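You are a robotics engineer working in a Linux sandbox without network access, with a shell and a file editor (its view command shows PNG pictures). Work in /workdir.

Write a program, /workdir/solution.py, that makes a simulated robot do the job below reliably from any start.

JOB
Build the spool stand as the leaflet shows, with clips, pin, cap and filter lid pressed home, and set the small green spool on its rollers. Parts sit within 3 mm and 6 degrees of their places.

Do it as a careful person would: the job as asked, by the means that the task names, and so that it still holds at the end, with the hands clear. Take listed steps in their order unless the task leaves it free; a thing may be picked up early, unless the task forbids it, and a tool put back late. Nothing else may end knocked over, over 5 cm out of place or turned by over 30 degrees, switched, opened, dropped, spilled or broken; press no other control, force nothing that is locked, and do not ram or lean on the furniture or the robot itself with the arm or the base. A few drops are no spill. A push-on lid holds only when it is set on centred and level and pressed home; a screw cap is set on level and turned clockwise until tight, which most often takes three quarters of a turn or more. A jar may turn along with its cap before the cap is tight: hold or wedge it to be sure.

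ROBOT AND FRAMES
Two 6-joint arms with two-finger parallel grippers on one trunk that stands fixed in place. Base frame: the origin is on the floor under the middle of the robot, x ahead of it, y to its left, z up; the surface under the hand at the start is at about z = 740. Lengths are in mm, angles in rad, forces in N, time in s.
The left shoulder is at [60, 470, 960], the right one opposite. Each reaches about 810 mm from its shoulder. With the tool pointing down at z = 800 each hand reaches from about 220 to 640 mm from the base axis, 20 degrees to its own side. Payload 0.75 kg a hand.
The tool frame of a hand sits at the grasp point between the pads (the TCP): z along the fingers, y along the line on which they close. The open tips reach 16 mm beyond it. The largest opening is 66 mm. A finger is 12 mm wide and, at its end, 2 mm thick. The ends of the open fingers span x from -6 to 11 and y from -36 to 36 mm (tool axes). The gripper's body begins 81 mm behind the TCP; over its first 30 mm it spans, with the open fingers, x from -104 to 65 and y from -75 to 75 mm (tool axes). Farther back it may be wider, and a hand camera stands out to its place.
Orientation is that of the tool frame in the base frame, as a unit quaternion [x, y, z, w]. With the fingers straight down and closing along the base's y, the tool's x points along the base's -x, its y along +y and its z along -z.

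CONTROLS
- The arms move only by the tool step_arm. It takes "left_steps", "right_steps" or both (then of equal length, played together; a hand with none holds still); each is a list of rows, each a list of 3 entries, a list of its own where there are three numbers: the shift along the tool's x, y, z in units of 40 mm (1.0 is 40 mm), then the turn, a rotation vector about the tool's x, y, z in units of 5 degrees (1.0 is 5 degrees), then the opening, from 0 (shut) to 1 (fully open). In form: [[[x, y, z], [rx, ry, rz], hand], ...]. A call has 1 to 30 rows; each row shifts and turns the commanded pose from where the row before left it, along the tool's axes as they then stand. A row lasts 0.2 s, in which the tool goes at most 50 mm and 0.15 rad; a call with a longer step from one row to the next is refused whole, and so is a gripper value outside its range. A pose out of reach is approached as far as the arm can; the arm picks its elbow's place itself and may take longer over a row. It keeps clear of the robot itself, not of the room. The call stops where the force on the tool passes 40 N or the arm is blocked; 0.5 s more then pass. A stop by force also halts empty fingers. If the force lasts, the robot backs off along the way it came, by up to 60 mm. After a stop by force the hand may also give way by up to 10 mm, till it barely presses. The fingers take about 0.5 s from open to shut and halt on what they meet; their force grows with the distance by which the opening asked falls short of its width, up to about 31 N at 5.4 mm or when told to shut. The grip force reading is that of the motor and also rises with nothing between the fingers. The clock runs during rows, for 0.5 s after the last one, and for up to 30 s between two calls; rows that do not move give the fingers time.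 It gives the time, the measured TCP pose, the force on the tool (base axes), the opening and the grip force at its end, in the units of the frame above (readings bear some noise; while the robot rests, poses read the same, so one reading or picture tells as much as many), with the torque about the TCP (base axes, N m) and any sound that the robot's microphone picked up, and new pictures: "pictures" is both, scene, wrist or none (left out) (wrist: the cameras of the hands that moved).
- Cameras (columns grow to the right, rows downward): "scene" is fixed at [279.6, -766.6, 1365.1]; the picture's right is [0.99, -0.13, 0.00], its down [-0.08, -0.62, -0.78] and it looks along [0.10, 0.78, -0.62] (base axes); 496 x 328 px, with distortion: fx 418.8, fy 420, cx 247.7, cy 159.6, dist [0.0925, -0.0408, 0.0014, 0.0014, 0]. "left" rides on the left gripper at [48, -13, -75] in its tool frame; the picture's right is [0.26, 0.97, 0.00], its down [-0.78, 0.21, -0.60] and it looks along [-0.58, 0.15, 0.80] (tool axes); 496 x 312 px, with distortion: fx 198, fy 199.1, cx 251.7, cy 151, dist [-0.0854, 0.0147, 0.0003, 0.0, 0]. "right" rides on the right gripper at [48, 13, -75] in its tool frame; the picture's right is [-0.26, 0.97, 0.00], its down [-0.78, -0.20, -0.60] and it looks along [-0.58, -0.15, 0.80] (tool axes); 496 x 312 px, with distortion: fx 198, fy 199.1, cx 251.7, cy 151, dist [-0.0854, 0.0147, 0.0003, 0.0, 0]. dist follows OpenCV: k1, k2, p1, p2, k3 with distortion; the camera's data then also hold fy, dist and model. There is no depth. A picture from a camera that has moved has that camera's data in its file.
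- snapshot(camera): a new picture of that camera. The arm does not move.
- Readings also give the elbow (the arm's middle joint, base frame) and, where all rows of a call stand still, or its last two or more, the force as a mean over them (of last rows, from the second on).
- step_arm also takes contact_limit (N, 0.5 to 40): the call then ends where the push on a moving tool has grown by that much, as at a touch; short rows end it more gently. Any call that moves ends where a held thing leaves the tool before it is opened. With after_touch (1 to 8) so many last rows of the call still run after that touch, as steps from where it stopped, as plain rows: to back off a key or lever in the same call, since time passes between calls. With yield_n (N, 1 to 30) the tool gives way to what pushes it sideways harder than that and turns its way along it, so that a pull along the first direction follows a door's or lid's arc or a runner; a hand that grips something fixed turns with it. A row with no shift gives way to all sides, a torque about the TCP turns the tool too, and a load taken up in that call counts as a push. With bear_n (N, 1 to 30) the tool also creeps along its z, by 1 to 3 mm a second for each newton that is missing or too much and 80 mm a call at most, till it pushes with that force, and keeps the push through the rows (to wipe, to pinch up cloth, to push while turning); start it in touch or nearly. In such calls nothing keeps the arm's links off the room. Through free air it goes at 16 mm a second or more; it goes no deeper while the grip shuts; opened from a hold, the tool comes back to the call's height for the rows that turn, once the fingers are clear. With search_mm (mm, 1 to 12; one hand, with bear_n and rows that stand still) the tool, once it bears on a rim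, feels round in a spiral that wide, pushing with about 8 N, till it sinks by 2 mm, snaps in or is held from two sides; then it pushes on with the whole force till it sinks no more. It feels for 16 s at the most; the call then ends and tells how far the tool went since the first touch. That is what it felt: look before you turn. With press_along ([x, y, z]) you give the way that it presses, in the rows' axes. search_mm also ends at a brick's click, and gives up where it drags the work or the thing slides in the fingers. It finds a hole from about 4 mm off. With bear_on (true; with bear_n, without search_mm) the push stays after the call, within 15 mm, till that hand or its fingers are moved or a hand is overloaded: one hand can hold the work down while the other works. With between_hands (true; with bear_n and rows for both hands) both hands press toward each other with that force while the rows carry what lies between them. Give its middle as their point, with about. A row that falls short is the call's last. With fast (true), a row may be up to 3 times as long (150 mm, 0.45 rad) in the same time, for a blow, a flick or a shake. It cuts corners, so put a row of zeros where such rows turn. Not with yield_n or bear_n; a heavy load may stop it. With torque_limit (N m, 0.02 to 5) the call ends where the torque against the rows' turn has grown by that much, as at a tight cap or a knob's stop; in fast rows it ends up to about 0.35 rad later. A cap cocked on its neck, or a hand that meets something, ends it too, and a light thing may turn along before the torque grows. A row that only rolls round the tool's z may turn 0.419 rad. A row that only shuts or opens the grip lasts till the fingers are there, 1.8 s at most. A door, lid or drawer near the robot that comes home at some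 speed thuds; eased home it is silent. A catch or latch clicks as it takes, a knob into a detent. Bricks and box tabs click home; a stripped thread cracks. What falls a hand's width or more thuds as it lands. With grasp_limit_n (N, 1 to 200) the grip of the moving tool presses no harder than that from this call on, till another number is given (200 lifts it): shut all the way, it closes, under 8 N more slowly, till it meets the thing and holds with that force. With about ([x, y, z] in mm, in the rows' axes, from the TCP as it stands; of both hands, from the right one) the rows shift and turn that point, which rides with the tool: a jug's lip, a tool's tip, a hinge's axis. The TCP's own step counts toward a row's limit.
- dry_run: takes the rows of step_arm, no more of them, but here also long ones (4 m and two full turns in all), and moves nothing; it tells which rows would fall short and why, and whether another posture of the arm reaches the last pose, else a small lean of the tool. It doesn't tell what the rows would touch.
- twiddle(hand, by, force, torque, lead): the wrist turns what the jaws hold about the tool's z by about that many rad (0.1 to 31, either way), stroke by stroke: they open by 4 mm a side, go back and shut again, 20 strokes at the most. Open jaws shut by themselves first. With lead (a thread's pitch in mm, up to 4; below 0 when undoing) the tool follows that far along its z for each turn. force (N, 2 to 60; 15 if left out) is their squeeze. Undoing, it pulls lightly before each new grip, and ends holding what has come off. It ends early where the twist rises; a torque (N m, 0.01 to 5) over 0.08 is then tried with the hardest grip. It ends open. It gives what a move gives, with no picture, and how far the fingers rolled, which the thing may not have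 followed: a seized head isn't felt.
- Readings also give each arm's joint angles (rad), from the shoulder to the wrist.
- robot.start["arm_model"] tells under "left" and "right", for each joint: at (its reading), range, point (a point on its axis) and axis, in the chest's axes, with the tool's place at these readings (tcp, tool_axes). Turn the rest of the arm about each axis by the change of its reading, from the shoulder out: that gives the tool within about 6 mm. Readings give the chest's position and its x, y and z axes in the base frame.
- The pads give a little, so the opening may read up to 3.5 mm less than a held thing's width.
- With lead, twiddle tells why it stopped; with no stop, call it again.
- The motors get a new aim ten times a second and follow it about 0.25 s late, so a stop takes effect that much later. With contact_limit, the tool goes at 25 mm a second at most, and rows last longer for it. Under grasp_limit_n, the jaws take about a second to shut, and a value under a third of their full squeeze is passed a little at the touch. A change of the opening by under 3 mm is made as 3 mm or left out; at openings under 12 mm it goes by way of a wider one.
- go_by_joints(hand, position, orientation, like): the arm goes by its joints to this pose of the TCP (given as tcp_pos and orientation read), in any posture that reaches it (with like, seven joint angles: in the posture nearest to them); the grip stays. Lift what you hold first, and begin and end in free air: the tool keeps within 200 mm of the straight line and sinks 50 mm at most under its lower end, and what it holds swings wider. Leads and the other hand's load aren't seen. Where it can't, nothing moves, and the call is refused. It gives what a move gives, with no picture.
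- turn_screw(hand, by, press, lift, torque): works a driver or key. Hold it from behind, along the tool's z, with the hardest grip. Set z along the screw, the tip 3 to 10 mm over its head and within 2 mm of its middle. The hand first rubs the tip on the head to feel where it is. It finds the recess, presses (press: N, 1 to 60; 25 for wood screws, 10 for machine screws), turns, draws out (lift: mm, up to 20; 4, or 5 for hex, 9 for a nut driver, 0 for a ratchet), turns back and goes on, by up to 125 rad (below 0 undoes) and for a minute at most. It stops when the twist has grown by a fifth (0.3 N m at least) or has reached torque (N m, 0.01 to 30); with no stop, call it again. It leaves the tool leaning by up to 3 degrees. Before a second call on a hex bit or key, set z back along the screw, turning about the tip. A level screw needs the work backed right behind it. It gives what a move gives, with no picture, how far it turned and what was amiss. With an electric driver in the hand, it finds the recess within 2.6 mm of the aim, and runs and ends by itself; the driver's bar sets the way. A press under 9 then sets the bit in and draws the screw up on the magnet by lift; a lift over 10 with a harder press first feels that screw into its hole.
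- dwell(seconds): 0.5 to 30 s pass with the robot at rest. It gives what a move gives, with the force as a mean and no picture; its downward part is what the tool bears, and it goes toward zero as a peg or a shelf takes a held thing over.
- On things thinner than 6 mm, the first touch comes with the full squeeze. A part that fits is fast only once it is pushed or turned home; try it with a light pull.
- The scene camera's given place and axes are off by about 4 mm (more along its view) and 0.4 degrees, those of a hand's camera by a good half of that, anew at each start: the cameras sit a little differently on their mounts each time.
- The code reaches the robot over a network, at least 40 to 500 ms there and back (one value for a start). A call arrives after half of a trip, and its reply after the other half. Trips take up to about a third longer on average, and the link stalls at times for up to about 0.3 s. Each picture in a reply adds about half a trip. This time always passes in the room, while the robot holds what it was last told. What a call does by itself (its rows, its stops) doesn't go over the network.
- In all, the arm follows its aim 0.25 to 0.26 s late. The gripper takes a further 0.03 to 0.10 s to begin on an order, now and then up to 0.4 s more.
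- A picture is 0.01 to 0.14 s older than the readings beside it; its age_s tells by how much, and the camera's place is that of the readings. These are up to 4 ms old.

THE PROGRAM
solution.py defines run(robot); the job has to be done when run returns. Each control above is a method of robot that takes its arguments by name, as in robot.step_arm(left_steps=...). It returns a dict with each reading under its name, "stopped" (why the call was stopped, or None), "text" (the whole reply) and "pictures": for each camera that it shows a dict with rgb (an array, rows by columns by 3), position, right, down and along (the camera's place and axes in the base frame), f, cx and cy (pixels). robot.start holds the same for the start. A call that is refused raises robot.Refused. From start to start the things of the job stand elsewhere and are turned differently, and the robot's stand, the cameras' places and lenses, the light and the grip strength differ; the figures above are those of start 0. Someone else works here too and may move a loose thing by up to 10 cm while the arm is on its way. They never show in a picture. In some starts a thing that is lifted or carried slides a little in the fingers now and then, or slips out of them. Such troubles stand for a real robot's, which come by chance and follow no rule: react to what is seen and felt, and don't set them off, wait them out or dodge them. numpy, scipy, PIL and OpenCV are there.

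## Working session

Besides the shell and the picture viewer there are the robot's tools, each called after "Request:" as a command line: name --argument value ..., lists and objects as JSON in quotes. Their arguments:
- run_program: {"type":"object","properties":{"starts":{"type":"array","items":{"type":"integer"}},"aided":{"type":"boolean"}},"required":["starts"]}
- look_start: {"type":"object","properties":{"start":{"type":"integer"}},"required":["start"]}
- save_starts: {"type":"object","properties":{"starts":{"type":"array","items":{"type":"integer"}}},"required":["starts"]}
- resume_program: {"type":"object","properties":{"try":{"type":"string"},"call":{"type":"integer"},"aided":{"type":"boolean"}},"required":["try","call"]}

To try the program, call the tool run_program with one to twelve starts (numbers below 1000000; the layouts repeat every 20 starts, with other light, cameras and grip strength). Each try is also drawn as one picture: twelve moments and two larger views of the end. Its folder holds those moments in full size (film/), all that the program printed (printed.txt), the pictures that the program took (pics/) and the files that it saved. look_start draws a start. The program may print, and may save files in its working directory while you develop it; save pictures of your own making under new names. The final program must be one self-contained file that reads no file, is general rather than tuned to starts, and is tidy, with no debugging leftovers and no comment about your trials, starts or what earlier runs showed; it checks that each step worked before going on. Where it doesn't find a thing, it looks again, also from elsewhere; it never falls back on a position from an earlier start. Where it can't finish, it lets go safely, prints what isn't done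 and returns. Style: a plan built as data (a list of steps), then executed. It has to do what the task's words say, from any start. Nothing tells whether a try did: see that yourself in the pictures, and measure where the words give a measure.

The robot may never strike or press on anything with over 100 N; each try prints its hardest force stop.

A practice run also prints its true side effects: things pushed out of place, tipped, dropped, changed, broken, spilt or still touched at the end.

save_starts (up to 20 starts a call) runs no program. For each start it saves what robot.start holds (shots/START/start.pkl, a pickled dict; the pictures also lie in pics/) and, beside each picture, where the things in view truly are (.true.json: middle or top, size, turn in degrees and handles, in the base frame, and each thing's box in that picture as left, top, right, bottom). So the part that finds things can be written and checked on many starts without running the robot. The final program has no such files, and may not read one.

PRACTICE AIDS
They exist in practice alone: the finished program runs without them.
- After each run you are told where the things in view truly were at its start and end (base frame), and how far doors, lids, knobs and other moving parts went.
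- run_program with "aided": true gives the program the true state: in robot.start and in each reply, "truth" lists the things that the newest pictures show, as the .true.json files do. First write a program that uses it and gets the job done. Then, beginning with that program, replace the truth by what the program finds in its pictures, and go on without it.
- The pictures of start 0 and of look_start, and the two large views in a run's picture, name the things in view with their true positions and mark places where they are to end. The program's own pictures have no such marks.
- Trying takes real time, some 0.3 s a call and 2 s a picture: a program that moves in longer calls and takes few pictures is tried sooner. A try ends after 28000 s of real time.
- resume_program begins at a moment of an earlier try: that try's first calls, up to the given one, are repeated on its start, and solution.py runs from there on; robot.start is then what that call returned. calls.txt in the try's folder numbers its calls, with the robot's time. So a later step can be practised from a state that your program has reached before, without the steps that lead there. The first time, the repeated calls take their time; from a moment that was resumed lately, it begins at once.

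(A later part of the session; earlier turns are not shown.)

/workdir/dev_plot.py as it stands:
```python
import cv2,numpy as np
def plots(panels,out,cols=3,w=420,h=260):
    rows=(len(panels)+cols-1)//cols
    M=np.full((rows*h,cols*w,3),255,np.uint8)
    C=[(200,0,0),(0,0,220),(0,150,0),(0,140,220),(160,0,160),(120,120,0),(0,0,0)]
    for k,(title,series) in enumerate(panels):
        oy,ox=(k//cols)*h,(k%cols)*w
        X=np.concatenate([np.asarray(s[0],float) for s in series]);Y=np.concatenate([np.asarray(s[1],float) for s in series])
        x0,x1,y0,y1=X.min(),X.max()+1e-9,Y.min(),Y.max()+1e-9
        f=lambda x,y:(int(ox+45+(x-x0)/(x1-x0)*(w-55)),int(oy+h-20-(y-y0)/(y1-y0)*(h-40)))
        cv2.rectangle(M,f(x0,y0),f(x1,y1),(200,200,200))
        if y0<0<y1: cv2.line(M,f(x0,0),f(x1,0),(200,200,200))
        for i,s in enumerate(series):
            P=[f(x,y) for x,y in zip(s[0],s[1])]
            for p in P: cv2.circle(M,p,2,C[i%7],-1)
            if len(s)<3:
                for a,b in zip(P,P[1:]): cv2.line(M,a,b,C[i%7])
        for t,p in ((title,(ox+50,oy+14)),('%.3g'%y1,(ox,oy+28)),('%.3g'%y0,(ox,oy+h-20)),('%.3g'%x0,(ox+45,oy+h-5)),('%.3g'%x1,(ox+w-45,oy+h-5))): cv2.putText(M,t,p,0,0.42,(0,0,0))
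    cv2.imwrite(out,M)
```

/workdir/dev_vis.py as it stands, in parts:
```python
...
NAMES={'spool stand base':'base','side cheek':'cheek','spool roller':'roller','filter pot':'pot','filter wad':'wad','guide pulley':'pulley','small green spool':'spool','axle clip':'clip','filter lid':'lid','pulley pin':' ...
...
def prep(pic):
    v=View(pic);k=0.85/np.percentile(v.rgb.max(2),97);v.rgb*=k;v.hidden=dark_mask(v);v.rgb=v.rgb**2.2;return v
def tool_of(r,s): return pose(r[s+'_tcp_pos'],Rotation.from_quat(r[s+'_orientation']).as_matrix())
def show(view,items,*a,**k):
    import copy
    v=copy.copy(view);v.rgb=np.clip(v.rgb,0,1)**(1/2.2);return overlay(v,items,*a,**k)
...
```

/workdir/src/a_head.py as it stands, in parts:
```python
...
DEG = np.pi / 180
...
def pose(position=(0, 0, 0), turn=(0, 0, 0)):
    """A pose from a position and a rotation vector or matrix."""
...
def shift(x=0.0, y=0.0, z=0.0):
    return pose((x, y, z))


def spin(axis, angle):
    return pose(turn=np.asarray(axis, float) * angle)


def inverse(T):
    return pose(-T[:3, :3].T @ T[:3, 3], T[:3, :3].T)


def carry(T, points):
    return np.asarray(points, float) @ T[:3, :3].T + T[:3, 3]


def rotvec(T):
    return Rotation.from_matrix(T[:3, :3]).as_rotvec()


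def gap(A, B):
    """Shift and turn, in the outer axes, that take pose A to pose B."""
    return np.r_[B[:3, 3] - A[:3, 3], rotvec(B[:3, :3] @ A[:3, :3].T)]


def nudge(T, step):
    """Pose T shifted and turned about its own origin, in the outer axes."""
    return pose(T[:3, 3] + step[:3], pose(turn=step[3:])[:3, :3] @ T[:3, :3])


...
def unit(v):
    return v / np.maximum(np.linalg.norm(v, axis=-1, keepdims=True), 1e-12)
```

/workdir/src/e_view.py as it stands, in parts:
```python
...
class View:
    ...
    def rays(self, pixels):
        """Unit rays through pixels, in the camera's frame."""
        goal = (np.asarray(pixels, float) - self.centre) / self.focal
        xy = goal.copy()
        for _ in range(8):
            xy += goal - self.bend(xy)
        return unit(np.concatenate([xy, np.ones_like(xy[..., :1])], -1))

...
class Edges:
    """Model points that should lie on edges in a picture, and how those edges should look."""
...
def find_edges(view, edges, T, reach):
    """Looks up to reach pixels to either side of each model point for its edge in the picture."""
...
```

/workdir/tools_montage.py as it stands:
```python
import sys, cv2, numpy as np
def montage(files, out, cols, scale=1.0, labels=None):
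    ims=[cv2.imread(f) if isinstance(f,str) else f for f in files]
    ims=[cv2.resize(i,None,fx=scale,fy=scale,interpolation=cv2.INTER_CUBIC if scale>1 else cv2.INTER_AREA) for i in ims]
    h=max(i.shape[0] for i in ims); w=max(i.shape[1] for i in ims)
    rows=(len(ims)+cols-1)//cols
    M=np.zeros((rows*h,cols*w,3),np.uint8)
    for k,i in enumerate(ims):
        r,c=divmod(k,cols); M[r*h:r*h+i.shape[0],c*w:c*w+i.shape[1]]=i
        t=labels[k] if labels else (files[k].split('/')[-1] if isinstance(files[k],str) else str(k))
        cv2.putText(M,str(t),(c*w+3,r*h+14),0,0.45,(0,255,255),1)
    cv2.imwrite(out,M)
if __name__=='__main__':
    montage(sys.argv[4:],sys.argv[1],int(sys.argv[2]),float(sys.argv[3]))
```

View /workdir/runs/009_start0/film.png

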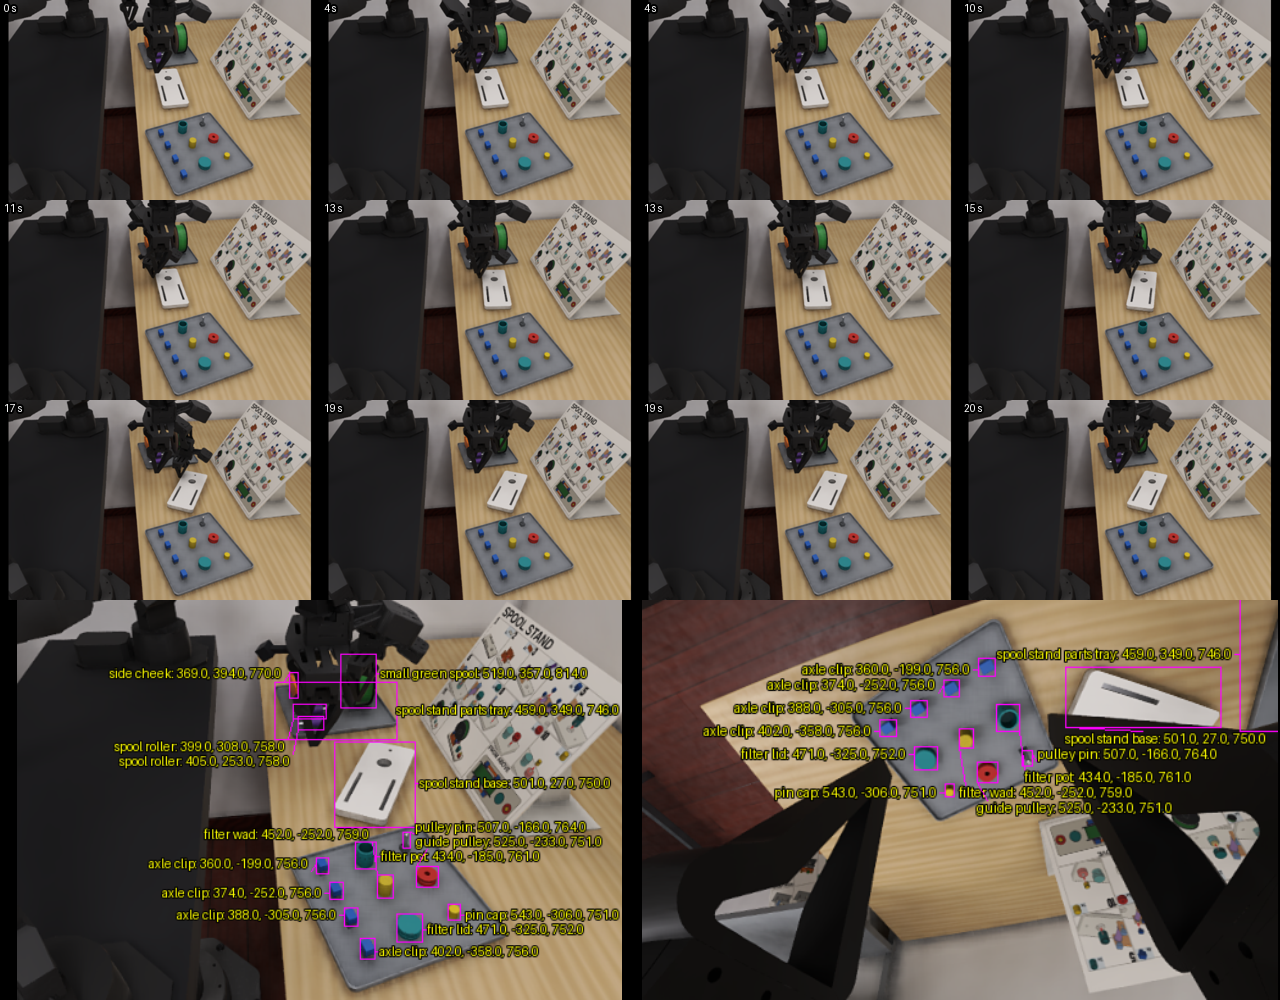

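```bash
cd /workdir && cat tmp/cal1.py tmp/cal2.py; python - <<'E'
import pickle
L=pickle.load(open('/workdir/runs/008_start317/log.pkl','rb'))
print(L[5]['r']['text'])
E
```

```text
exec(open('dev_vis.py').read())
out=[]
for st in (114,212,317):
  B=start_truth(st);last={'left':np.eye(4),'right':np.eye(4)};n={'left':0,'right':0};sc=[]
  for l in pickle.load(open(f'runs/008_start{st}/log.pkl','rb')):
    if l['tag'] not in('cal','fing'): continue
    s=l['side'];n[s]+=1;v=prep(l['r']['pictures'][s]);tool=tool_of(l['r'],s)
    use=['base'] if n[s]<=24 else ['base','clip','pot','wad','lid','pulley','cap','cheek','roller','tray']
    best=None
    for C0,re in ((pose(tool[:3,3])@last[s]@pose(-tool[:3,3])@v.reported,(10,6,4,2,2)),(v.reported,(30,20,12,8,4,2,2))):
        C,it=fit_cam(v,B,C0,use,re);q=score(v,it)
        if best is None or q[0]>best[0][0]: best=(q,C)
        if q[0]>0.8: break
    q,C=best
    if q[0]>0.75:
        g=gap(tool,C@inverse(v.reported)@tool);last[s]=pose(g[:3],g[3:])
    sc.append(int(q[0]*100))
    out.append(dict(st=st,side=s,C=C,rep=v.reported,tool=tool,q=q,joints=np.delete(l['r'][s+'_joint angles'],2),cp=l['cp'],cR=l['cR'],tag=l['tag'],base=n[s]<=24,F=l['r'][s+'_contact_force']))
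  print(st,sc)
pickle.dump(out,open('tmp/cal.pkl','wb'))
exec(open('dev_vis.py').read());exec(open('dev_kin.py').read())
D=pickle.load(open('tmp/cal.pkl','rb'))
def jac(side,q):
    p,R=fk(side,q);J=[]
    for j in range(6):
        d=np.zeros(6);d[j]=1e-5;p2,R2=fk(side,q+d);J.append(gap(pose(p,R),pose(p2,R2))*1e5)
    return np.array(J).T
for st in (114,212,317):
  for s in ('right','left'):
    S=[d for d in D if d['st']==st and d['side']==s and d['q'][0]>0.75 and d['base'] and d['tag']=='cal']
    M=np.mean([inverse(d['tool'])@d['rep'] for d in S],0)
    print(st,s,len(S),'mount',M[:3,3])
    for model in ('off','off+sag','off+sag+play'):
      A=[];y=[]
      for d in S:
        tool=d['rep']@inverse(pose(M[:3,3],Rotation.from_matrix(M[:3,:3]).as_matrix()))
        q=ik(s,tool[:3,3],tool[:3,:3]);J=jac(s,q);R=tool[:3,:3]
        g=gap(tool,d['C']@inverse(d['rep'])@tool)
        cols=[J,np.kron(np.eye(2),R),np.array([[1,0,-tool[1,3]],[0,1,tool[0,3]],[0,0,0],[0,0,0],[0,0,0],[0,0,1]])[:,:2]]
        if 'sag' in model:
            f=q[1]+q[2];hz=R[:,2]*100
            ax=J[3:].T;tw=[np.cross(hz,-Z)@ax[j] for j in range(6)]
            t=[0,300*np.sin(q[1]+BEND)+150*np.sin(f)+tw[1]*0.4,200*np.sin(f)+tw[2]*0.6,tw[3],tw[4],0]
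            cols.append((J*np.array(t)/100)[:,1:5])
        if 'play' in model:
            qc=ik(s,d['cp'],d['cR']);cols.append(J*np.tanh((qc-q-[0,-0.01,0.006,0,-0.004,0])/0.003))
        W=np.array([1,1,1,150,150,150])[:,None]
        A.append(np.hstack(cols)*W);y.append(g*W[:,0])
      A=np.vstack(A);y=np.concatenate(y);n=A.shape[1]
      sig=np.r_[[0.04]*6,[3]*3,[0.005]*3,[0.5]*2,[0.02]*(n-14)]
      x=np.linalg.solve(A.T@A/0.3**2+np.diag(sig**-2.),A.T@y/0.3**2);r=(y-A@x).reshape(-1,6)
      print('  ',model,'rms',r.std(0)*[1,1,1,1/150/DEG,1/150/DEG,1/150/DEG],'off',x[:6]/DEG,'mnt',x[6:9],x[9:12]/DEG,x[14:]/DEG)
time_s: 18.5
left_tcp_pos: [299.3, 400.1, 998.8]
left_orientation: [0.0, 1.0, -0.009, -0.003]
left_contact_force: [2.6, -1.4, 0.5]
left_mean force: [2.77, -1.95, -0.29]
left_torque: [0.05, -0.04, 0.03]
left_opening: 65.9
left_finger_force: 0.0
left_joint angles: [0.271, -0.34, 0.0, 2.126, 0.019, 1.356, 0.265]
left_elbow: [17.9, 481.9, 1263.1]
right_tcp_pos: [335.4, 13.6, 841.3]
right_orientation: [-0.434, 0.901, -0.01, -0.004]
right_contact_force: [1.6, 3.5, 3.8]
right_mean force: [1.56, 3.55, 3.01]
right_torque: [-0.15, -0.02, -0.05]
right_opening: 65.9
right_finger_force: 0.0
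right_joint angles: [1.058, 0.869, 0.0, 0.925, -0.014, 1.365, 0.161]
right_elbow: [191.0, -237.1, 1108.0]
right joints allow a turn about the tool's z of: [2.793, -3.142]
chest position: [0.0, 0.0, 959.8]
chest axes: [[1.0, 0.0, 0.0], [0.0, 1.0, 0.0], [0.0, 0.0, 1.0]]
```

```bash
cd /workdir && cat > tmp/fing.py <<'E'
exec(open('dev_vis.py').read())
from scipy.spatial import ConvexHull
MNT={(114,'left'):[-0.7,1.55,0.25],(114,'right'):[2.26,1.13,-0.77],(212,'left'):[3.23,1.73,-2.85],(212,'right'):[0,2.9,1.6],(317,'left'):[-0.85,-1.7,0.54],(317,'right'):[0.84,0.35,2.6]}
keys=list(MNT);pics=[]
for k,(st,side) in enumerate(keys):
  for l in pickle.load(open(f'runs/008_start{st}/log.pkl','rb')):
    if l['tag']=='fing' and l['side']==side:
        r=l['r'];v=prep(r['pictures'][side]);v.hidden[:]=False;M=inverse(tool_of(r,side))@v.reported
        pics.append(dict(k=k,v=v,M=M,o=r[side+'_opening']))
P0=dict(xa=10.5,xb=1.,za=16.,ya=0.,t=1.0,xe=23.8,ye=3.4,xc=-18.6,yc=5.5,xg=26.,yg=24.,bx=17.,bz=-57.,br=13.,by0=5.,by1=26.)
SG=dict(xa=1,xb=3,za=0.5,ya=0.5,t=1,xe=3,ye=3,xc=5,yc=3,xg=3,yg=5,bx=4,bz=4,br=3,by0=2,by1=3)
def hulls(p):
    blade=[[p['xa'],p['ya'],p['za']],[p['xb'],p['ya'],p['za']],[p['xa'],p['ya']+p['t'],p['za']],[p['xb'],p['ya']+p['t'],p['za']],[p['xe'],p['ye'],-44],[p['xc'],p['yc'],-58],[p['xg'],p['yg'],-44],[-12,20,-58],[15,p['yc'],-58]]
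    a=np.arange(16)/16*2*np.pi
    bulge=[[p['bx']+p['br']*np.cos(t),y,p['bz']+p['br']*np.sin(t)] for t in a for y in (p['by0'],p['by1'])]
    return [np.array(blade),np.array(bulge)]
def polys(p,pic,m):
    M=pic['M'].copy();M[:3,3]+=m;I=inverse(M);out=[]
    for sg in (-1,1):
        for h in hulls(p):
            c=carry(I,(h+[0,pic['o']/2,0])*[1,sg,1]);out.append(ConvexHull(c[:,:2]/np.maximum(c[:,2:],2)))
    return out
sd=lambda H,x:(x@H.equations[:,:2].T+H.equations[:,2]).max(1)
names=list(P0);x=np.r_[[P0[n] for n in names],np.ravel([MNT[k] for k in keys])];x0=x.copy();sig=np.r_[[SG[n] for n in names],[1.0]*18]
n=len(names)
for reach in (9,6,4,3,2,2):
    p=dict(zip(names,x))
    for pic in pics:
        Hs=polys(p,pic,x[n:].reshape(6,3)[pic['k']]);v=pic['v'];pts=[];nrm=[]
        for i,H in enumerate(Hs):
            for (a,b),eq in zip(H.simplices,H.equations):
                A,B=H.points[a],H.points[b];N=int(min(200,np.linalg.norm(A-B)*(70 if i%2==0 else 15)))+1
                q=A+(np.arange(N)+.5)[:,None]/N*(B-A)
                okk=np.min([sd(G,q) for G in Hs if G is not H],0)>0.02
                okk&=(np.abs(q)<[1.3,0.8]).all(1)&(q[:,1]<0.35)
                pts.append(q[okk]);nrm.append(np.tile(eq[:2],(okk.sum(),1)))
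        pts=np.c_[np.vstack(pts),np.ones(sum(map(len,pts)))]*100;nrm=np.vstack(nrm)
        e=Edges(pts,nrm,np.tile(unit(np.ones(3)),(len(pts),1)),np.ones(len(pts),bool));find_edges(v,e,np.eye(4),reach)
        r=v.rays(e.found);pic['obs']=(r[:,:2]/r[:,2:])[e.strength>0.9];pic['e']=e
    def res(x):
        p=dict(zip(names,x));out=[(x-x0)/sig*2]
        for pic in pics:
            Hs=polys(p,pic,x[n:].reshape(6,3)[pic['k']]);out.append(np.min([sd(H,pic['obs']) for H in Hs],0)*198)
        return np.concatenate(out)
    s=least_squares(res,x,loss='cauchy',f_scale=max(0.5,reach*0.2),max_nfev=6,diff_step=None);x=s.x
    print(reach,'mad',np.median(np.abs(s.fun[len(x):])).round(2),{k:round(float(a),2) for k,a in zip(names,x)})
print(x[n:].reshape(6,3)-x0[n:].reshape(6,3))
montage([show(pics[i]['v'],[(pics[i]['e'],np.eye(4))],2) for i in (5,7,15,22)],'tmp/a.png',2)
E
time python tmp/fing.py
```

```text
9 mad 1.19 {'xa': 9.99, 'xb': -0.78, 'za': 16.66, 'ya': 0.06, 't': 0.9, 'xe': 23.72, 'ye': 5.59, 'xc': -22.64, 'yc': 6.11, 'xg': 25.04, 'yg': 24.95, 'bx': 17.3, 'bz': -56.63, 'br': 13.6, 'by0': 5.51, 'by1': 25.86}
6 mad 0.48 {'xa': 10.8, 'xb': 0.83, 'za': 15.26, 'ya': -0.14, 't': 1.52, 'xe': 21.66, 'ye': 25.16, 'xc': -26.62, 'yc': 7.36, 'xg': 22.8, 'yg': 27.75, 'bx': 16.39, 'bz': -56.19, 'br': 14.28, 'by0': 4.96, 'by1': 26.01}
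4 mad 0.38 {'xa': 10.11, 'xb': -0.07, 'za': 15.47, 'ya': -0.12, 't': 1.64, 'xe': 22.49, 'ye': 25.06, 'xc': -26.65, 'yc': 7.32, 'xg': 21.66, 'yg': 28.44, 'bx': 14.94, 'bz': -55.68, 'br': 14.79, 'by0': 4.02, 'by1': 26.18}
3 mad 0.36 {'xa': 10.39, 'xb': 0.31, 'za': 15.26, 'ya': -0.17, 't': 1.74, 'xe': 24.01, 'ye': 18.88, 'xc': -26.25, 'yc': 7.26, 'xg': 21.82, 'yg': 28.51, 'bx': 14.83, 'bz': -55.69, 'br': 15.2, 'by0': 4.21, 'by1': 26.08}
2 mad 0.34 {'xa': 10.4, 'xb': 0.35, 'za': 15.31, 'ya': -0.17, 't': 1.78, 'xe': 23.79, 'ye': 8.06, 'xc': -26.16, 'yc': 7.24, 'xg': 21.83, 'yg': 28.57, 'bx': 15.09, 'bz': -55.67, 'br': 15.07, 'by0': 4.31, 'by1': 25.99}
2 mad 0.34 {'xa': 10.41, 'xb': 0.37, 'za': 15.27, 'ya': -0.17, 't': 1.78, 'xe': 23.8, 'ye': 7.04, 'xc': -26.15, 'yc': 7.24, 'xg': 21.83, 'yg': 28.57, 'bx': 14.48, 'bz': -55.34, 'br': 15.56, 'by0': 4.33, 'by1': 26.09}
[[-0.18 -1.15  1.11]
 [ 2.1  -0.67 -2.04]
 [ 0.09  0.02  0.54]
 [ 3.37 -0.18 -6.76]
 [ 1.83  0.44 -1.19]
 [ 0.18  1.01 -0.01]]
real	0m12.678s
user	0m13.845s
sys	0m0.415s
```

View /workdir/tmp/a.png

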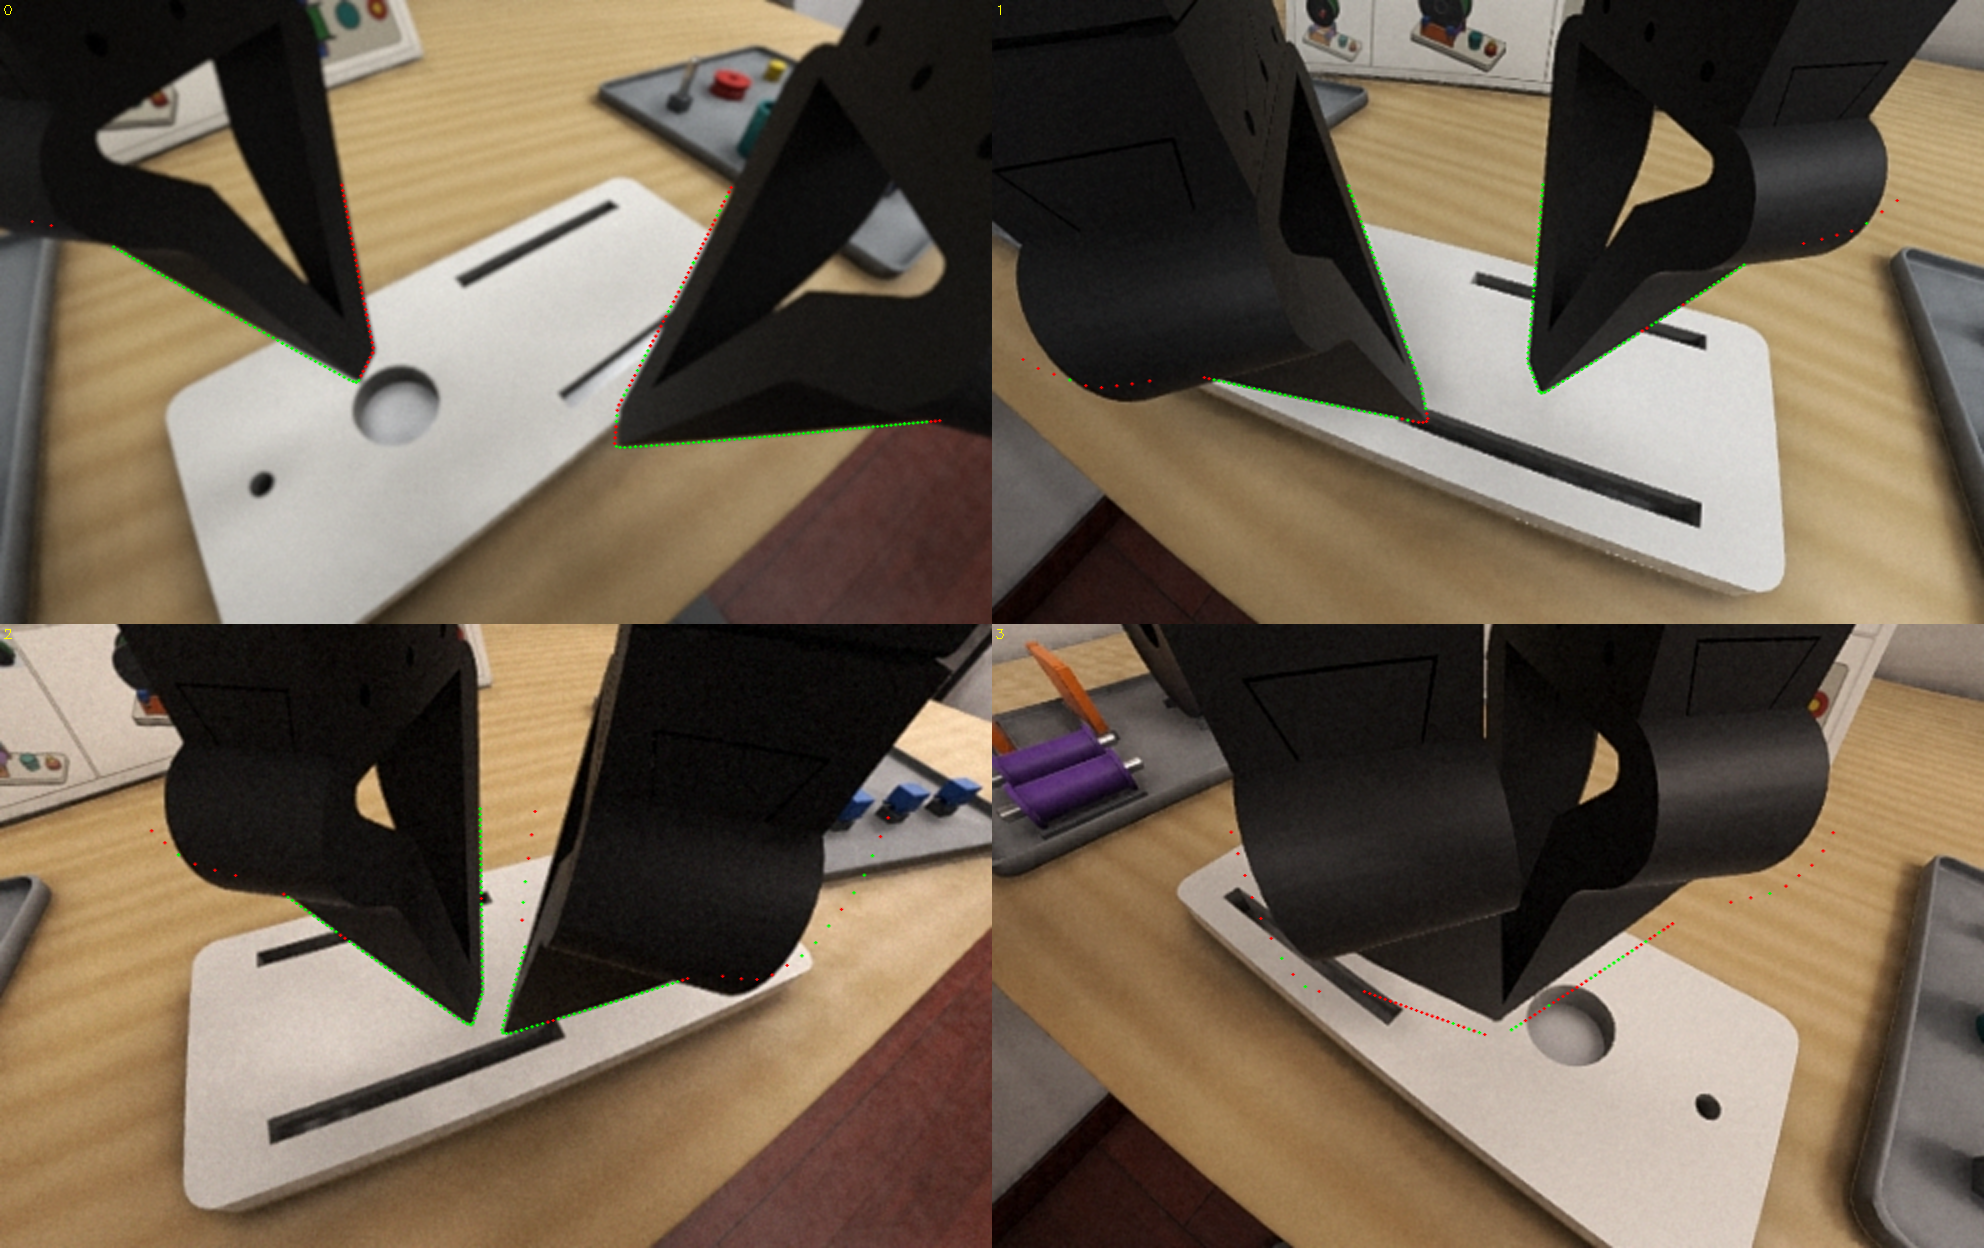

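```bash
cd /workdir && cat > tmp/col.py <<'E'
exec(open('dev_vis.py').read())
import json
from dev_plot import plots
def wood_of(rgb):
    hsv=cv2.cvtColor(rgb,cv2.COLOR_RGB2HSV);m=(hsv[...,0]>15)&(hsv[...,0]<75)&(hsv[...,1]>0.22)&(hsv[...,1]<0.72)&(hsv[...,2]>0.3)
    return np.median(rgb[m],0),m.mean()
S={}
W=[]
for i in range(20):
    s=pickle.load(open(f'shots/{i}/start.pkl','rb'))
    for c in ('left','right'):
        rgb=s['pictures'][c]['rgb'].astype(np.float32)/255;w,f=wood_of(rgb);W.append(np.r_[w/w[1],w[1],f])
        rgb=cv2.GaussianBlur(rgb*(np.array([0.72,0.59,0.39])/w).astype(np.float32),(0,0),0.7);hsv=cv2.cvtColor(rgb,cv2.COLOR_RGB2HSV)
        for t in json.load(open(f'shots/{i}/pics/000_{c}.true.json'))['things']:
            if 'box' not in t or t['name'] not in NAMES: continue
            k=NAMES[t['name']];l,tp,r,b=t['box'];p=hsv[tp:b+1,l:r+1].reshape(-1,3)
            if k=='base': p=p[(p[:,1]<0.2)&(p[:,2]>0.5)]
            elif k in('tray','pin'): p=p[(p[:,1]<0.25)&(p[:,2]>0.25)]
            else: p=p[(p[:,1]>0.55)&(p[:,2]>0.2)]
            if len(p)>8:
                p[:,0]=(p[:,0]+40)%360-40;S.setdefault(k,[]).append(np.median(p,0))
W=np.array(W);print('wood',W.mean(0),W.std(0),W.min(0),W.max(0))
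for k,v in S.items(): v=np.array(v);print(k,len(v),np.percentile(v,[3,50,97],axis=0).T.round(2).tolist())
for st in (114,212):
  Lg=[l for l in pickle.load(open(f'runs/008_start{st}/log.pkl','rb')) if l['tag']=='cal' and l['side']=='right']
  print(np.array([wood_of(l['r']['pictures']['right']['rgb'].astype(np.float32)/255)[0] for l in Lg]).T)
  print(np.array([np.percentile(l['r']['pictures']['right']['rgb'].min(2),98) for l in Lg]).T)
E
python tmp/col.py
```

```text
wood [1.18 1.   0.7  0.55 0.29] [0.04 0.   0.03 0.06 0.05] [1.05 1.   0.65 0.45 0.17] [1.26 1.   0.79 0.69 0.41]
base 21 [[32.45, 38.03, 45.34], [0.1, 0.13, 0.18], [0.82, 0.89, 0.95]]
cheek 38 [[20.06, 21.22, 22.25], [0.75, 0.78, 0.84], [0.45, 0.52, 0.62]]
roller 35 [[269.64, 272.31, 280.68], [0.56, 0.57, 0.59], [0.29, 0.38, 0.51]]
pot 38 [[171.73, 175.86, 178.36], [0.59, 0.63, 0.66], [0.23, 0.25, 0.32]]
wad 33 [[46.4, 47.82, 49.69], [0.74, 0.76, 0.77], [0.37, 0.69, 0.76]]
spool 20 [[33.07, 119.05, 122.13], [0.56, 0.57, 0.61], [0.23, 0.43, 0.58]]
clip 102 [[215.26, 218.39, 220.18], [0.57, 0.63, 0.73], [0.26, 0.58, 0.67]]
lid 30 [[170.92, 175.5, 178.16], [0.57, 0.6, 0.65], [0.27, 0.51, 0.62]]
pulley 30 [[2.74, 3.63, 4.87], [0.67, 0.75, 0.78], [0.48, 0.66, 0.8]]
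pin 19 [[29.86, 42.03, 78.24], [0.04, 0.09, 0.14], [0.37, 0.42, 0.52]]
cap 24 [[45.83, 47.29, 48.53], [0.72, 0.74, 0.77], [0.56, 0.73, 0.78]]
[[0.82 0.81 0.73 0.76 0.85 0.76 0.83 0.75 0.69 0.76 0.83 0.76 0.78 0.66 0.72 0.79 0.81 0.8  0.82 0.86 0.79 0.81 0.81 0.76 0.82 0.86]
 [0.71 0.69 0.63 0.65 0.73 0.65 0.71 0.64 0.58 0.66 0.71 0.65 0.66 0.56 0.62 0.68 0.69 0.69 0.71 0.74 0.69 0.69 0.7  0.65 0.71 0.75]
 [0.52 0.49 0.45 0.46 0.51 0.45 0.5  0.45 0.43 0.48 0.5  0.45 0.47 0.41 0.45 0.47 0.49 0.48 0.5  0.52 0.5  0.49 0.5  0.46 0.51 0.53]]
[249. 238. 232. 239. 255. 215. 241. 236. 255. 235. 255. 249. 253. 236. 224. 228. 253. 237. 206. 212. 225. 204. 207. 197. 193. 215.]
[[0.72 0.67 0.65 0.73 0.64 0.75 0.71 0.71 0.78 0.76 0.69 0.71 0.74 0.53 0.77 0.7  0.72 0.7  0.79 0.74 0.82 0.79 0.74 0.77 0.78 0.76]
 [0.58 0.54 0.52 0.59 0.51 0.6  0.57 0.57 0.63 0.61 0.56 0.57 0.6  0.4  0.63 0.57 0.58 0.56 0.64 0.6  0.66 0.64 0.6  0.63 0.62 0.62]
 [0.38 0.37 0.35 0.4  0.35 0.4  0.39 0.39 0.42 0.4  0.37 0.38 0.41 0.28 0.44 0.39 0.38 0.38 0.43 0.42 0.45 0.43 0.4  0.44 0.42 0.43]]
[198. 194. 196. 206. 195. 203. 203. 207. 222. 189. 189. 201. 212. 185. 216. 196. 202. 224. 152. 156. 182. 156. 162. 191. 167. 173.]
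```

```bash
cd /workdir && cat > src/f_arm.py <<'E'
# ---------------------------------------------------------------- arm kinematics

UPPER_ARM, ELBOW_BEND, FOREARM, HAND_LENGTH = 305.93, 0.1958, 300.0, 199.8
JOINT_RANGES = np.array([[-3.05, 3.05], [-1.81, 1.22], [0.04, 3.1], [-3.05, 3.05], [0.25, 2.19], [-3.05, 3.05]])


def shoulder(side):
    return np.array([60.0, 470.0 if side == "left" else -470.0, 960.0])


def links(side, q):
    """The frames that the six joints turn, and the tool's pose."""
    T, frames = pose(shoulder(side)), []
    for axis, angle, length in zip((Z, Y, Y, Z, Y, Z), q + (0, ELBOW_BEND, -ELBOW_BEND, 0, 0, 0),
                                   (0, UPPER_ARM, FOREARM, 0, 0, HAND_LENGTH)):
        T = T @ spin(axis, angle)
        frames.append((T[:3, 3], T[:3, :3] @ axis))
        T = T @ shift(z=length)
    return frames, T


def tool_pose(side, q):
    return links(side, q)[1]


def joint_twists(side, q):
    """Shift of the origin and turn, in the base frame, for each joint's turn (one per column)."""
    return np.array([np.r_[np.cross(point, axis), axis] for point, axis in links(side, q)[0]]).T


def joints_for(side, T):
    """Joint angles for a tool pose, with the elbow up; too far a pose gives a straight arm."""
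    wrist = T[:3, 3] - T[:3, 2] * HAND_LENGTH - shoulder(side)
    far = min(np.linalg.norm(wrist), UPPER_ARM + FOREARM - 0.01)
    swing, dip = np.arctan2(wrist[1], wrist[0]), np.arctan2(np.hypot(*wrist[:2]), wrist[2])
    upper, fore = (np.arccos(np.clip((a * a + far * far - b * b) / (2 * a * far), -1, 1))
                   for a, b in ((UPPER_ARM, FOREARM), (FOREARM, UPPER_ARM)))
    M = (spin(Z, swing) @ spin(Y, dip + fore))[:3, :3].T @ T[:3, :3]
    return np.array([swing, dip - upper - ELBOW_BEND, upper + fore + ELBOW_BEND, np.arctan2(M[1, 2], M[0, 2]),
                     np.arccos(np.clip(M[2, 2], -1, 1)), np.arctan2(M[2, 1], -M[2, 0])])


def downward(yaw, lean=0.0):
    """The tool pointing down with its camera looking along yaw, its tips leaning that way."""
    return spin(Z, yaw) @ spin(Y, np.pi - lean)


E
cat > tmp/probe.py <<'E'
import pickle
np.set_printoptions(suppress=True,precision=2,linewidth=170)
class H:
    def __init__(s,robot,side):
        s.robot,s.side=robot,side;s.take(robot.start);s.cmd=s.T.copy();s.open=1.0
        s.x=np.array([[0,-10,6,0,-4,0],[5,13,5,3,3,3]]).T*1e-3
        s.P=np.tile(np.diag([4e-3**2,2e-3**2]),(6,1,1));s.dir=np.zeros(6);s.log=[]
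    def take(s,r):
        s.r=r;s.T=pose(r[s.side+'_tcp_pos'],Rotation.from_quat(r[s.side+'_orientation']).as_matrix());s.q=joints_for(s.side,s.T)
    def send(s,qs,**k):
        rows=[]
        for q in qs:
            T=tool_pose(s.side,q);d=inverse(s.cmd)@T;s.cmd=T
            rows.append([list(d[:3,3]/40),list(rotvec(d)/DEG/5),s.open])
        while rows:
            s.take(s.robot.step_arm(**{s.side+'_steps':rows[:30]},**(k if len(rows)<=30 else {})));rows=rows[30:]
    def go(s,T,relax=False,step=25,tol=0.0,**k):
        g=gap(s.T,T);n=int(max(np.linalg.norm(g[:3])/step,np.linalg.norm(g[3:])/0.09))+1
        q0=s.q;prev=s.q;qs=[]
        for i in range(1,n+1):
            q=joints_for(s.side,nudge(s.T,g*i/n));mv=np.abs(q-prev)>tol;s.dir=np.where(mv,np.sign(q-prev),0);prev=q
            qs.append(q+s.x[:,0]+s.dir*s.x[:,1])
        c=qs[-1];qs+=[c]*2
        if relax: qs.append(q+s.x[:,0]+0.3*s.dir*s.x[:,1])
        s.send(qs,**k)
        for j in range(6):
            if s.dir[j]==0: continue
            s.P[j]+=np.diag([(0.02*np.abs(s.q-q0).max())**2+0.3e-3**2,(0.005*np.abs(s.q-q0).max())**2+0.15e-3**2])
            h=np.array([1,s.dir[j]]);K=s.P[j]@h/(h@s.P[j]@h+0.3e-3**2);s.x[j]+=K*(c[j]-s.q[j]-h@s.x[j]);s.P[j]-=np.outer(K,h@s.P[j])
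        s.log.append((q0,q,c,s.q,s.dir.copy()))
        return gap(T,s.T),(q-q0)*1e3,(s.q-q)*1e3
def run(robot):
    h=H(robot,'right');rng=np.random.default_rng(0)
    h.go(shift(330,-60,900)@downward(0.5))
    for relax in (False,True):
        for trial in range(4):
            c=np.array([370,-40,820])+rng.uniform(-15,15,3);R=downward(0.5,0.1*trial)
            h.go(pose(c+[0,0,40])@R)
            for step,tgt in enumerate([c,c,c,c+rng.normal(0,0.8,3),None,c-[0,0,4]]):
                if tgt is not None: T=pose(tgt)@R
                e,want,miss=h.go(T,relax,tol=0.3e-3)
                print(relax,trial,step,'e',e[:3],'want',want.round(1),'miss',miss.round(1))
            T0=h.T;h.take(robot.dwell(seconds=3));print('  creep',gap(T0,h.T)[:3],'bias',(h.x[:,0]*1e3).round(1),'play',(h.x[:,1]*1e3).round(1))
    T=shift(350,-80,880)@downward(0.4)
    r=robot.go_by_joints(hand='right',position=list(T[:3,3]),orientation=list(Rotation.from_matrix(T[:3,:3]).as_quat()));h.take(r);print(r['text']);print(gap(T,h.T))
E
cat src/a_head.py src/f_arm.py tmp/probe.py > solution.py; python -c "
exec(open('solution.py').read())
T=shift(330,-60,900)@downward(0.5,0.2);q=joints_for('right',T);print(q,gap(T,tool_pose('right',q)));print(downward(0,0.2))"
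```

```text
[ 1.03  0.43  1.53 -0.12  1.02  0.58] [ 0. -0. -0.  0. -0.  0.]
[[-0.98  0.    0.2   0.  ]
 [ 0.    1.    0.    0.  ]
 [-0.2   0.   -0.98  0.  ]
 [ 0.    0.    0.    1.  ]]
```

Request:
run_program --starts '[0]' --aided true

```text
start 0: the program ran to its end; ended at 117 s after 66 calls; force stops 0; side effects: none; picture: runs/010_start0/film.png
truly, at the start (base frame, mm): spool stand base middle [432.0, 56.0, 750.0], turned 91.0 degrees; side cheek middle [369.0, 394.0, 770.0], turned -84.0 degrees; spool roller middle [399.0, 308.0, 758.0], turned -84.0 degrees; side cheek middle [428.0, 401.0, 770.0], turned -84.0 degrees; spool roller middle [405.0, 253.0, 758.0], turned -84.0 degrees; filter pot middle [434.0, -185.0, 761.0], turned -75.0 degrees; filter wad middle [452.0, -252.0, 759.0], turned -75.0 degrees; guide pulley middle [525.0, -233.0, 751.0], turned -75.0 degrees; small green spool middle [519.0, 357.0, 814.0], turned -84.0 degrees; axle clip middle [360.0, -199.0, 756.0], turned -75.0 degrees; axle clip middle [374.0, -252.0, 756.0], turned -75.0 degrees; axle clip middle [388.0, -305.0, 756.0], turned -75.0 degrees; axle clip middle [402.0, -358.0, 756.0], turned -75.0 degrees; filter lid middle [471.0, -325.0, 752.0], turned -75.0 degrees; pulley pin middle [507.0, -166.0, 764.0], turned -75.0 degrees; pin cap middle [543.0, -306.0, 751.0], turned -75.0 degrees
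truly, at the end (base frame, mm): spool stand base middle [373.0, 38.0, 750.0], turned 90.0 degrees; side cheek middle [369.0, 394.0, 770.0], turned -84.0 degrees; spool roller middle [399.0, 308.0, 758.0], turned -84.0 degrees; side cheek middle [428.0, 401.0, 770.0], turned -84.0 degrees; spool roller middle [405.0, 253.0, 758.0], turned -84.0 degrees; filter pot middle [434.0, -185.0, 761.0], turned -75.0 degrees; filter wad middle [452.0, -252.0, 759.0], turned -75.0 degrees; guide pulley middle [525.0, -233.0, 751.0], turned -75.0 degrees; small green spool middle [519.0, 357.0, 814.0], turned -84.0 degrees; axle clip middle [360.0, -199.0, 756.0], turned -75.0 degrees; axle clip middle [374.0, -252.0, 756.0], turned -75.0 degrees; axle clip middle [388.0, -305.0, 756.0], turned -75.0 degrees; axle clip middle [402.0, -358.0, 756.0], turned -75.0 degrees; filter lid middle [471.0, -325.0, 752.0], turned -75.0 degrees; pulley pin middle [507.0, -166.0, 764.0], turned -75.0 degrees; pin cap middle [543.0, -306.0, 751.0], turned -75.0 degrees
ss [ 0.4  0.1  1.6 -2.1  3.7  3.6]
True 1 5 e [0.65 0.33 0.05] want [  0.1   5.8   3.2   1.7 -14.3  -2.5] miss [ 0.3  0.8 -1.5 -3.  -1.2 -0.2]
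  creep [ 0.1 -0.7  0.1] bias [  0.3 -13.1   8.6   6.3  -8.   -0.5] play [ 5.8 14.6  2.   2.  -4.2  5.8]
True 2 0 e [0.62 1.22 1.38] want [ -0.   55.3  39.6  -8.5 -94.9  13. ] miss [-0.9  1.8 -8.5  4.4  5.7 -5.4]
True 2 1 e [ 1.12 -0.78 -0.12] want [ 0.9 -1.8  8.5 -4.4 -5.7  5.4] miss [-0.6 -2.   5.1 -7.1 -6.6  3.9]
True 2 2 e [-0.28 -1.58 -1.02] want [ 0.6  2.  -5.1  7.1  6.6 -3.9] miss [-0.7  0.4  2.3 -1.4  3.4 -1.6]
True 2 3 e [ 0.03  0.12 -0.83] want [-2.4 -2.9 -2.2  2.3 -1.4 -2.1] miss [ 0.3  3.  -2.8 -0.4  2.1  5. ]
True 2 4 e [ 0.03 -0.48  0.87] want [-0.3 -3.   2.8  0.4 -2.1 -5. ] miss [-1.1 -0.6 -2.7  2.3  6.5 -2.4]
True 2 5 e [-0.18 -1.78  0.38] want [  4.1   9.3   5.7  -3.9 -17.8   7.5] miss [-0.5 -4.5  7.  -3.5 -0.4  1.8]
  creep [ 0.4  0.4 -0.2] bias [  1.2 -12.6   6.1   7.6 -11.3   0.4] play [ 6.2 15.1  3.8  1.1 -3.4  5.2]
True 3 0 e [-1.53 -0.54 -1.65] want [   2.1   68.5   36.8  -25.7 -101.    32.6] miss [ 2.5 -0.5  7.6 -3.8 -6.2 11.6]
True 3 1 e [-1.33  0.16 -1.55] want [ -2.5   0.5  -7.6   3.8   6.2 -11.6] miss [ 3.   2.8  0.2 -2.7  1.3  0.2]
True 3 2 e [1.17 0.26 2.25] want [-3.  -2.8 -0.2  2.7 -1.3 -0.2] miss [-1.7 -4.3  0.4  0.1 -2.3 -0.7]
True 3 3 e [-0.38 -0.4  -0.32] want [ 3.5  3.8 -5.7  0.6  8.3  1.1] miss [-1.5 -1.9  4.8  5.6 -5.1 -5.3]
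True 3 4 e [ 0.42 -0.2  -0.02] want [ 1.5  1.9 -4.8 -5.6  5.1  5.3] miss [-1.7 -0.7  1.6  2.4 -3.1 -5.6]
True 3 5 e [1.17 0.56 1.55] want [ -0.1   8.5   5.8  -5.2 -12.    8.1] miss [ 0.6 -0.2 -4.8 -6.5  3.9  7.4]
  creep [-0.2  0.  -0.1] bias [ 2.  -9.3  4.4  5.9 -7.8 -4.4] play [ 7.4 13.5  6.5  1.5 -1.9  6.7]
time_s: 117.1
left_tcp_pos: [284.3, 49.9, 1045.9]
left_orientation: [0.002, 1.0, 0.011, -0.004]
left_contact_force: [-0.2, 0.0, 0.4]
left_torque: [0.01, 0.0, 0.0]
left_opening: 66.0
left_finger_force: 0.2
left_joint angles: [1.082, 0.449, 0.0, 0.984, -0.002, 1.733, 1.077]
left_elbow: [146.1, 308.0, 1204.0]
right_tcp_pos: [343.8, -84.8, 858.8]
right_orientation: [-0.199, 0.98, -0.017, -0.017]
right_contact_force: [-1.1, 1.0, -5.0]
right_torque: [-0.02, -0.05, -0.1]
right_opening: 66.0
right_finger_force: 0.0
right_joint angles: [0.937, 0.576, 0.0, 1.408, -0.003, 1.204, 0.534]
right_elbow: [186.0, -298.0, 1178.8]
chest position: [0.1, 0.2, 960.2]
chest axes: [[1.0, 0.0, 0.0], [0.0, 1.0, 0.0], [0.0, 0.0, 1.0]]
[ -6.2   -4.8  -21.2   -0.04   0.03   0.  ]
```

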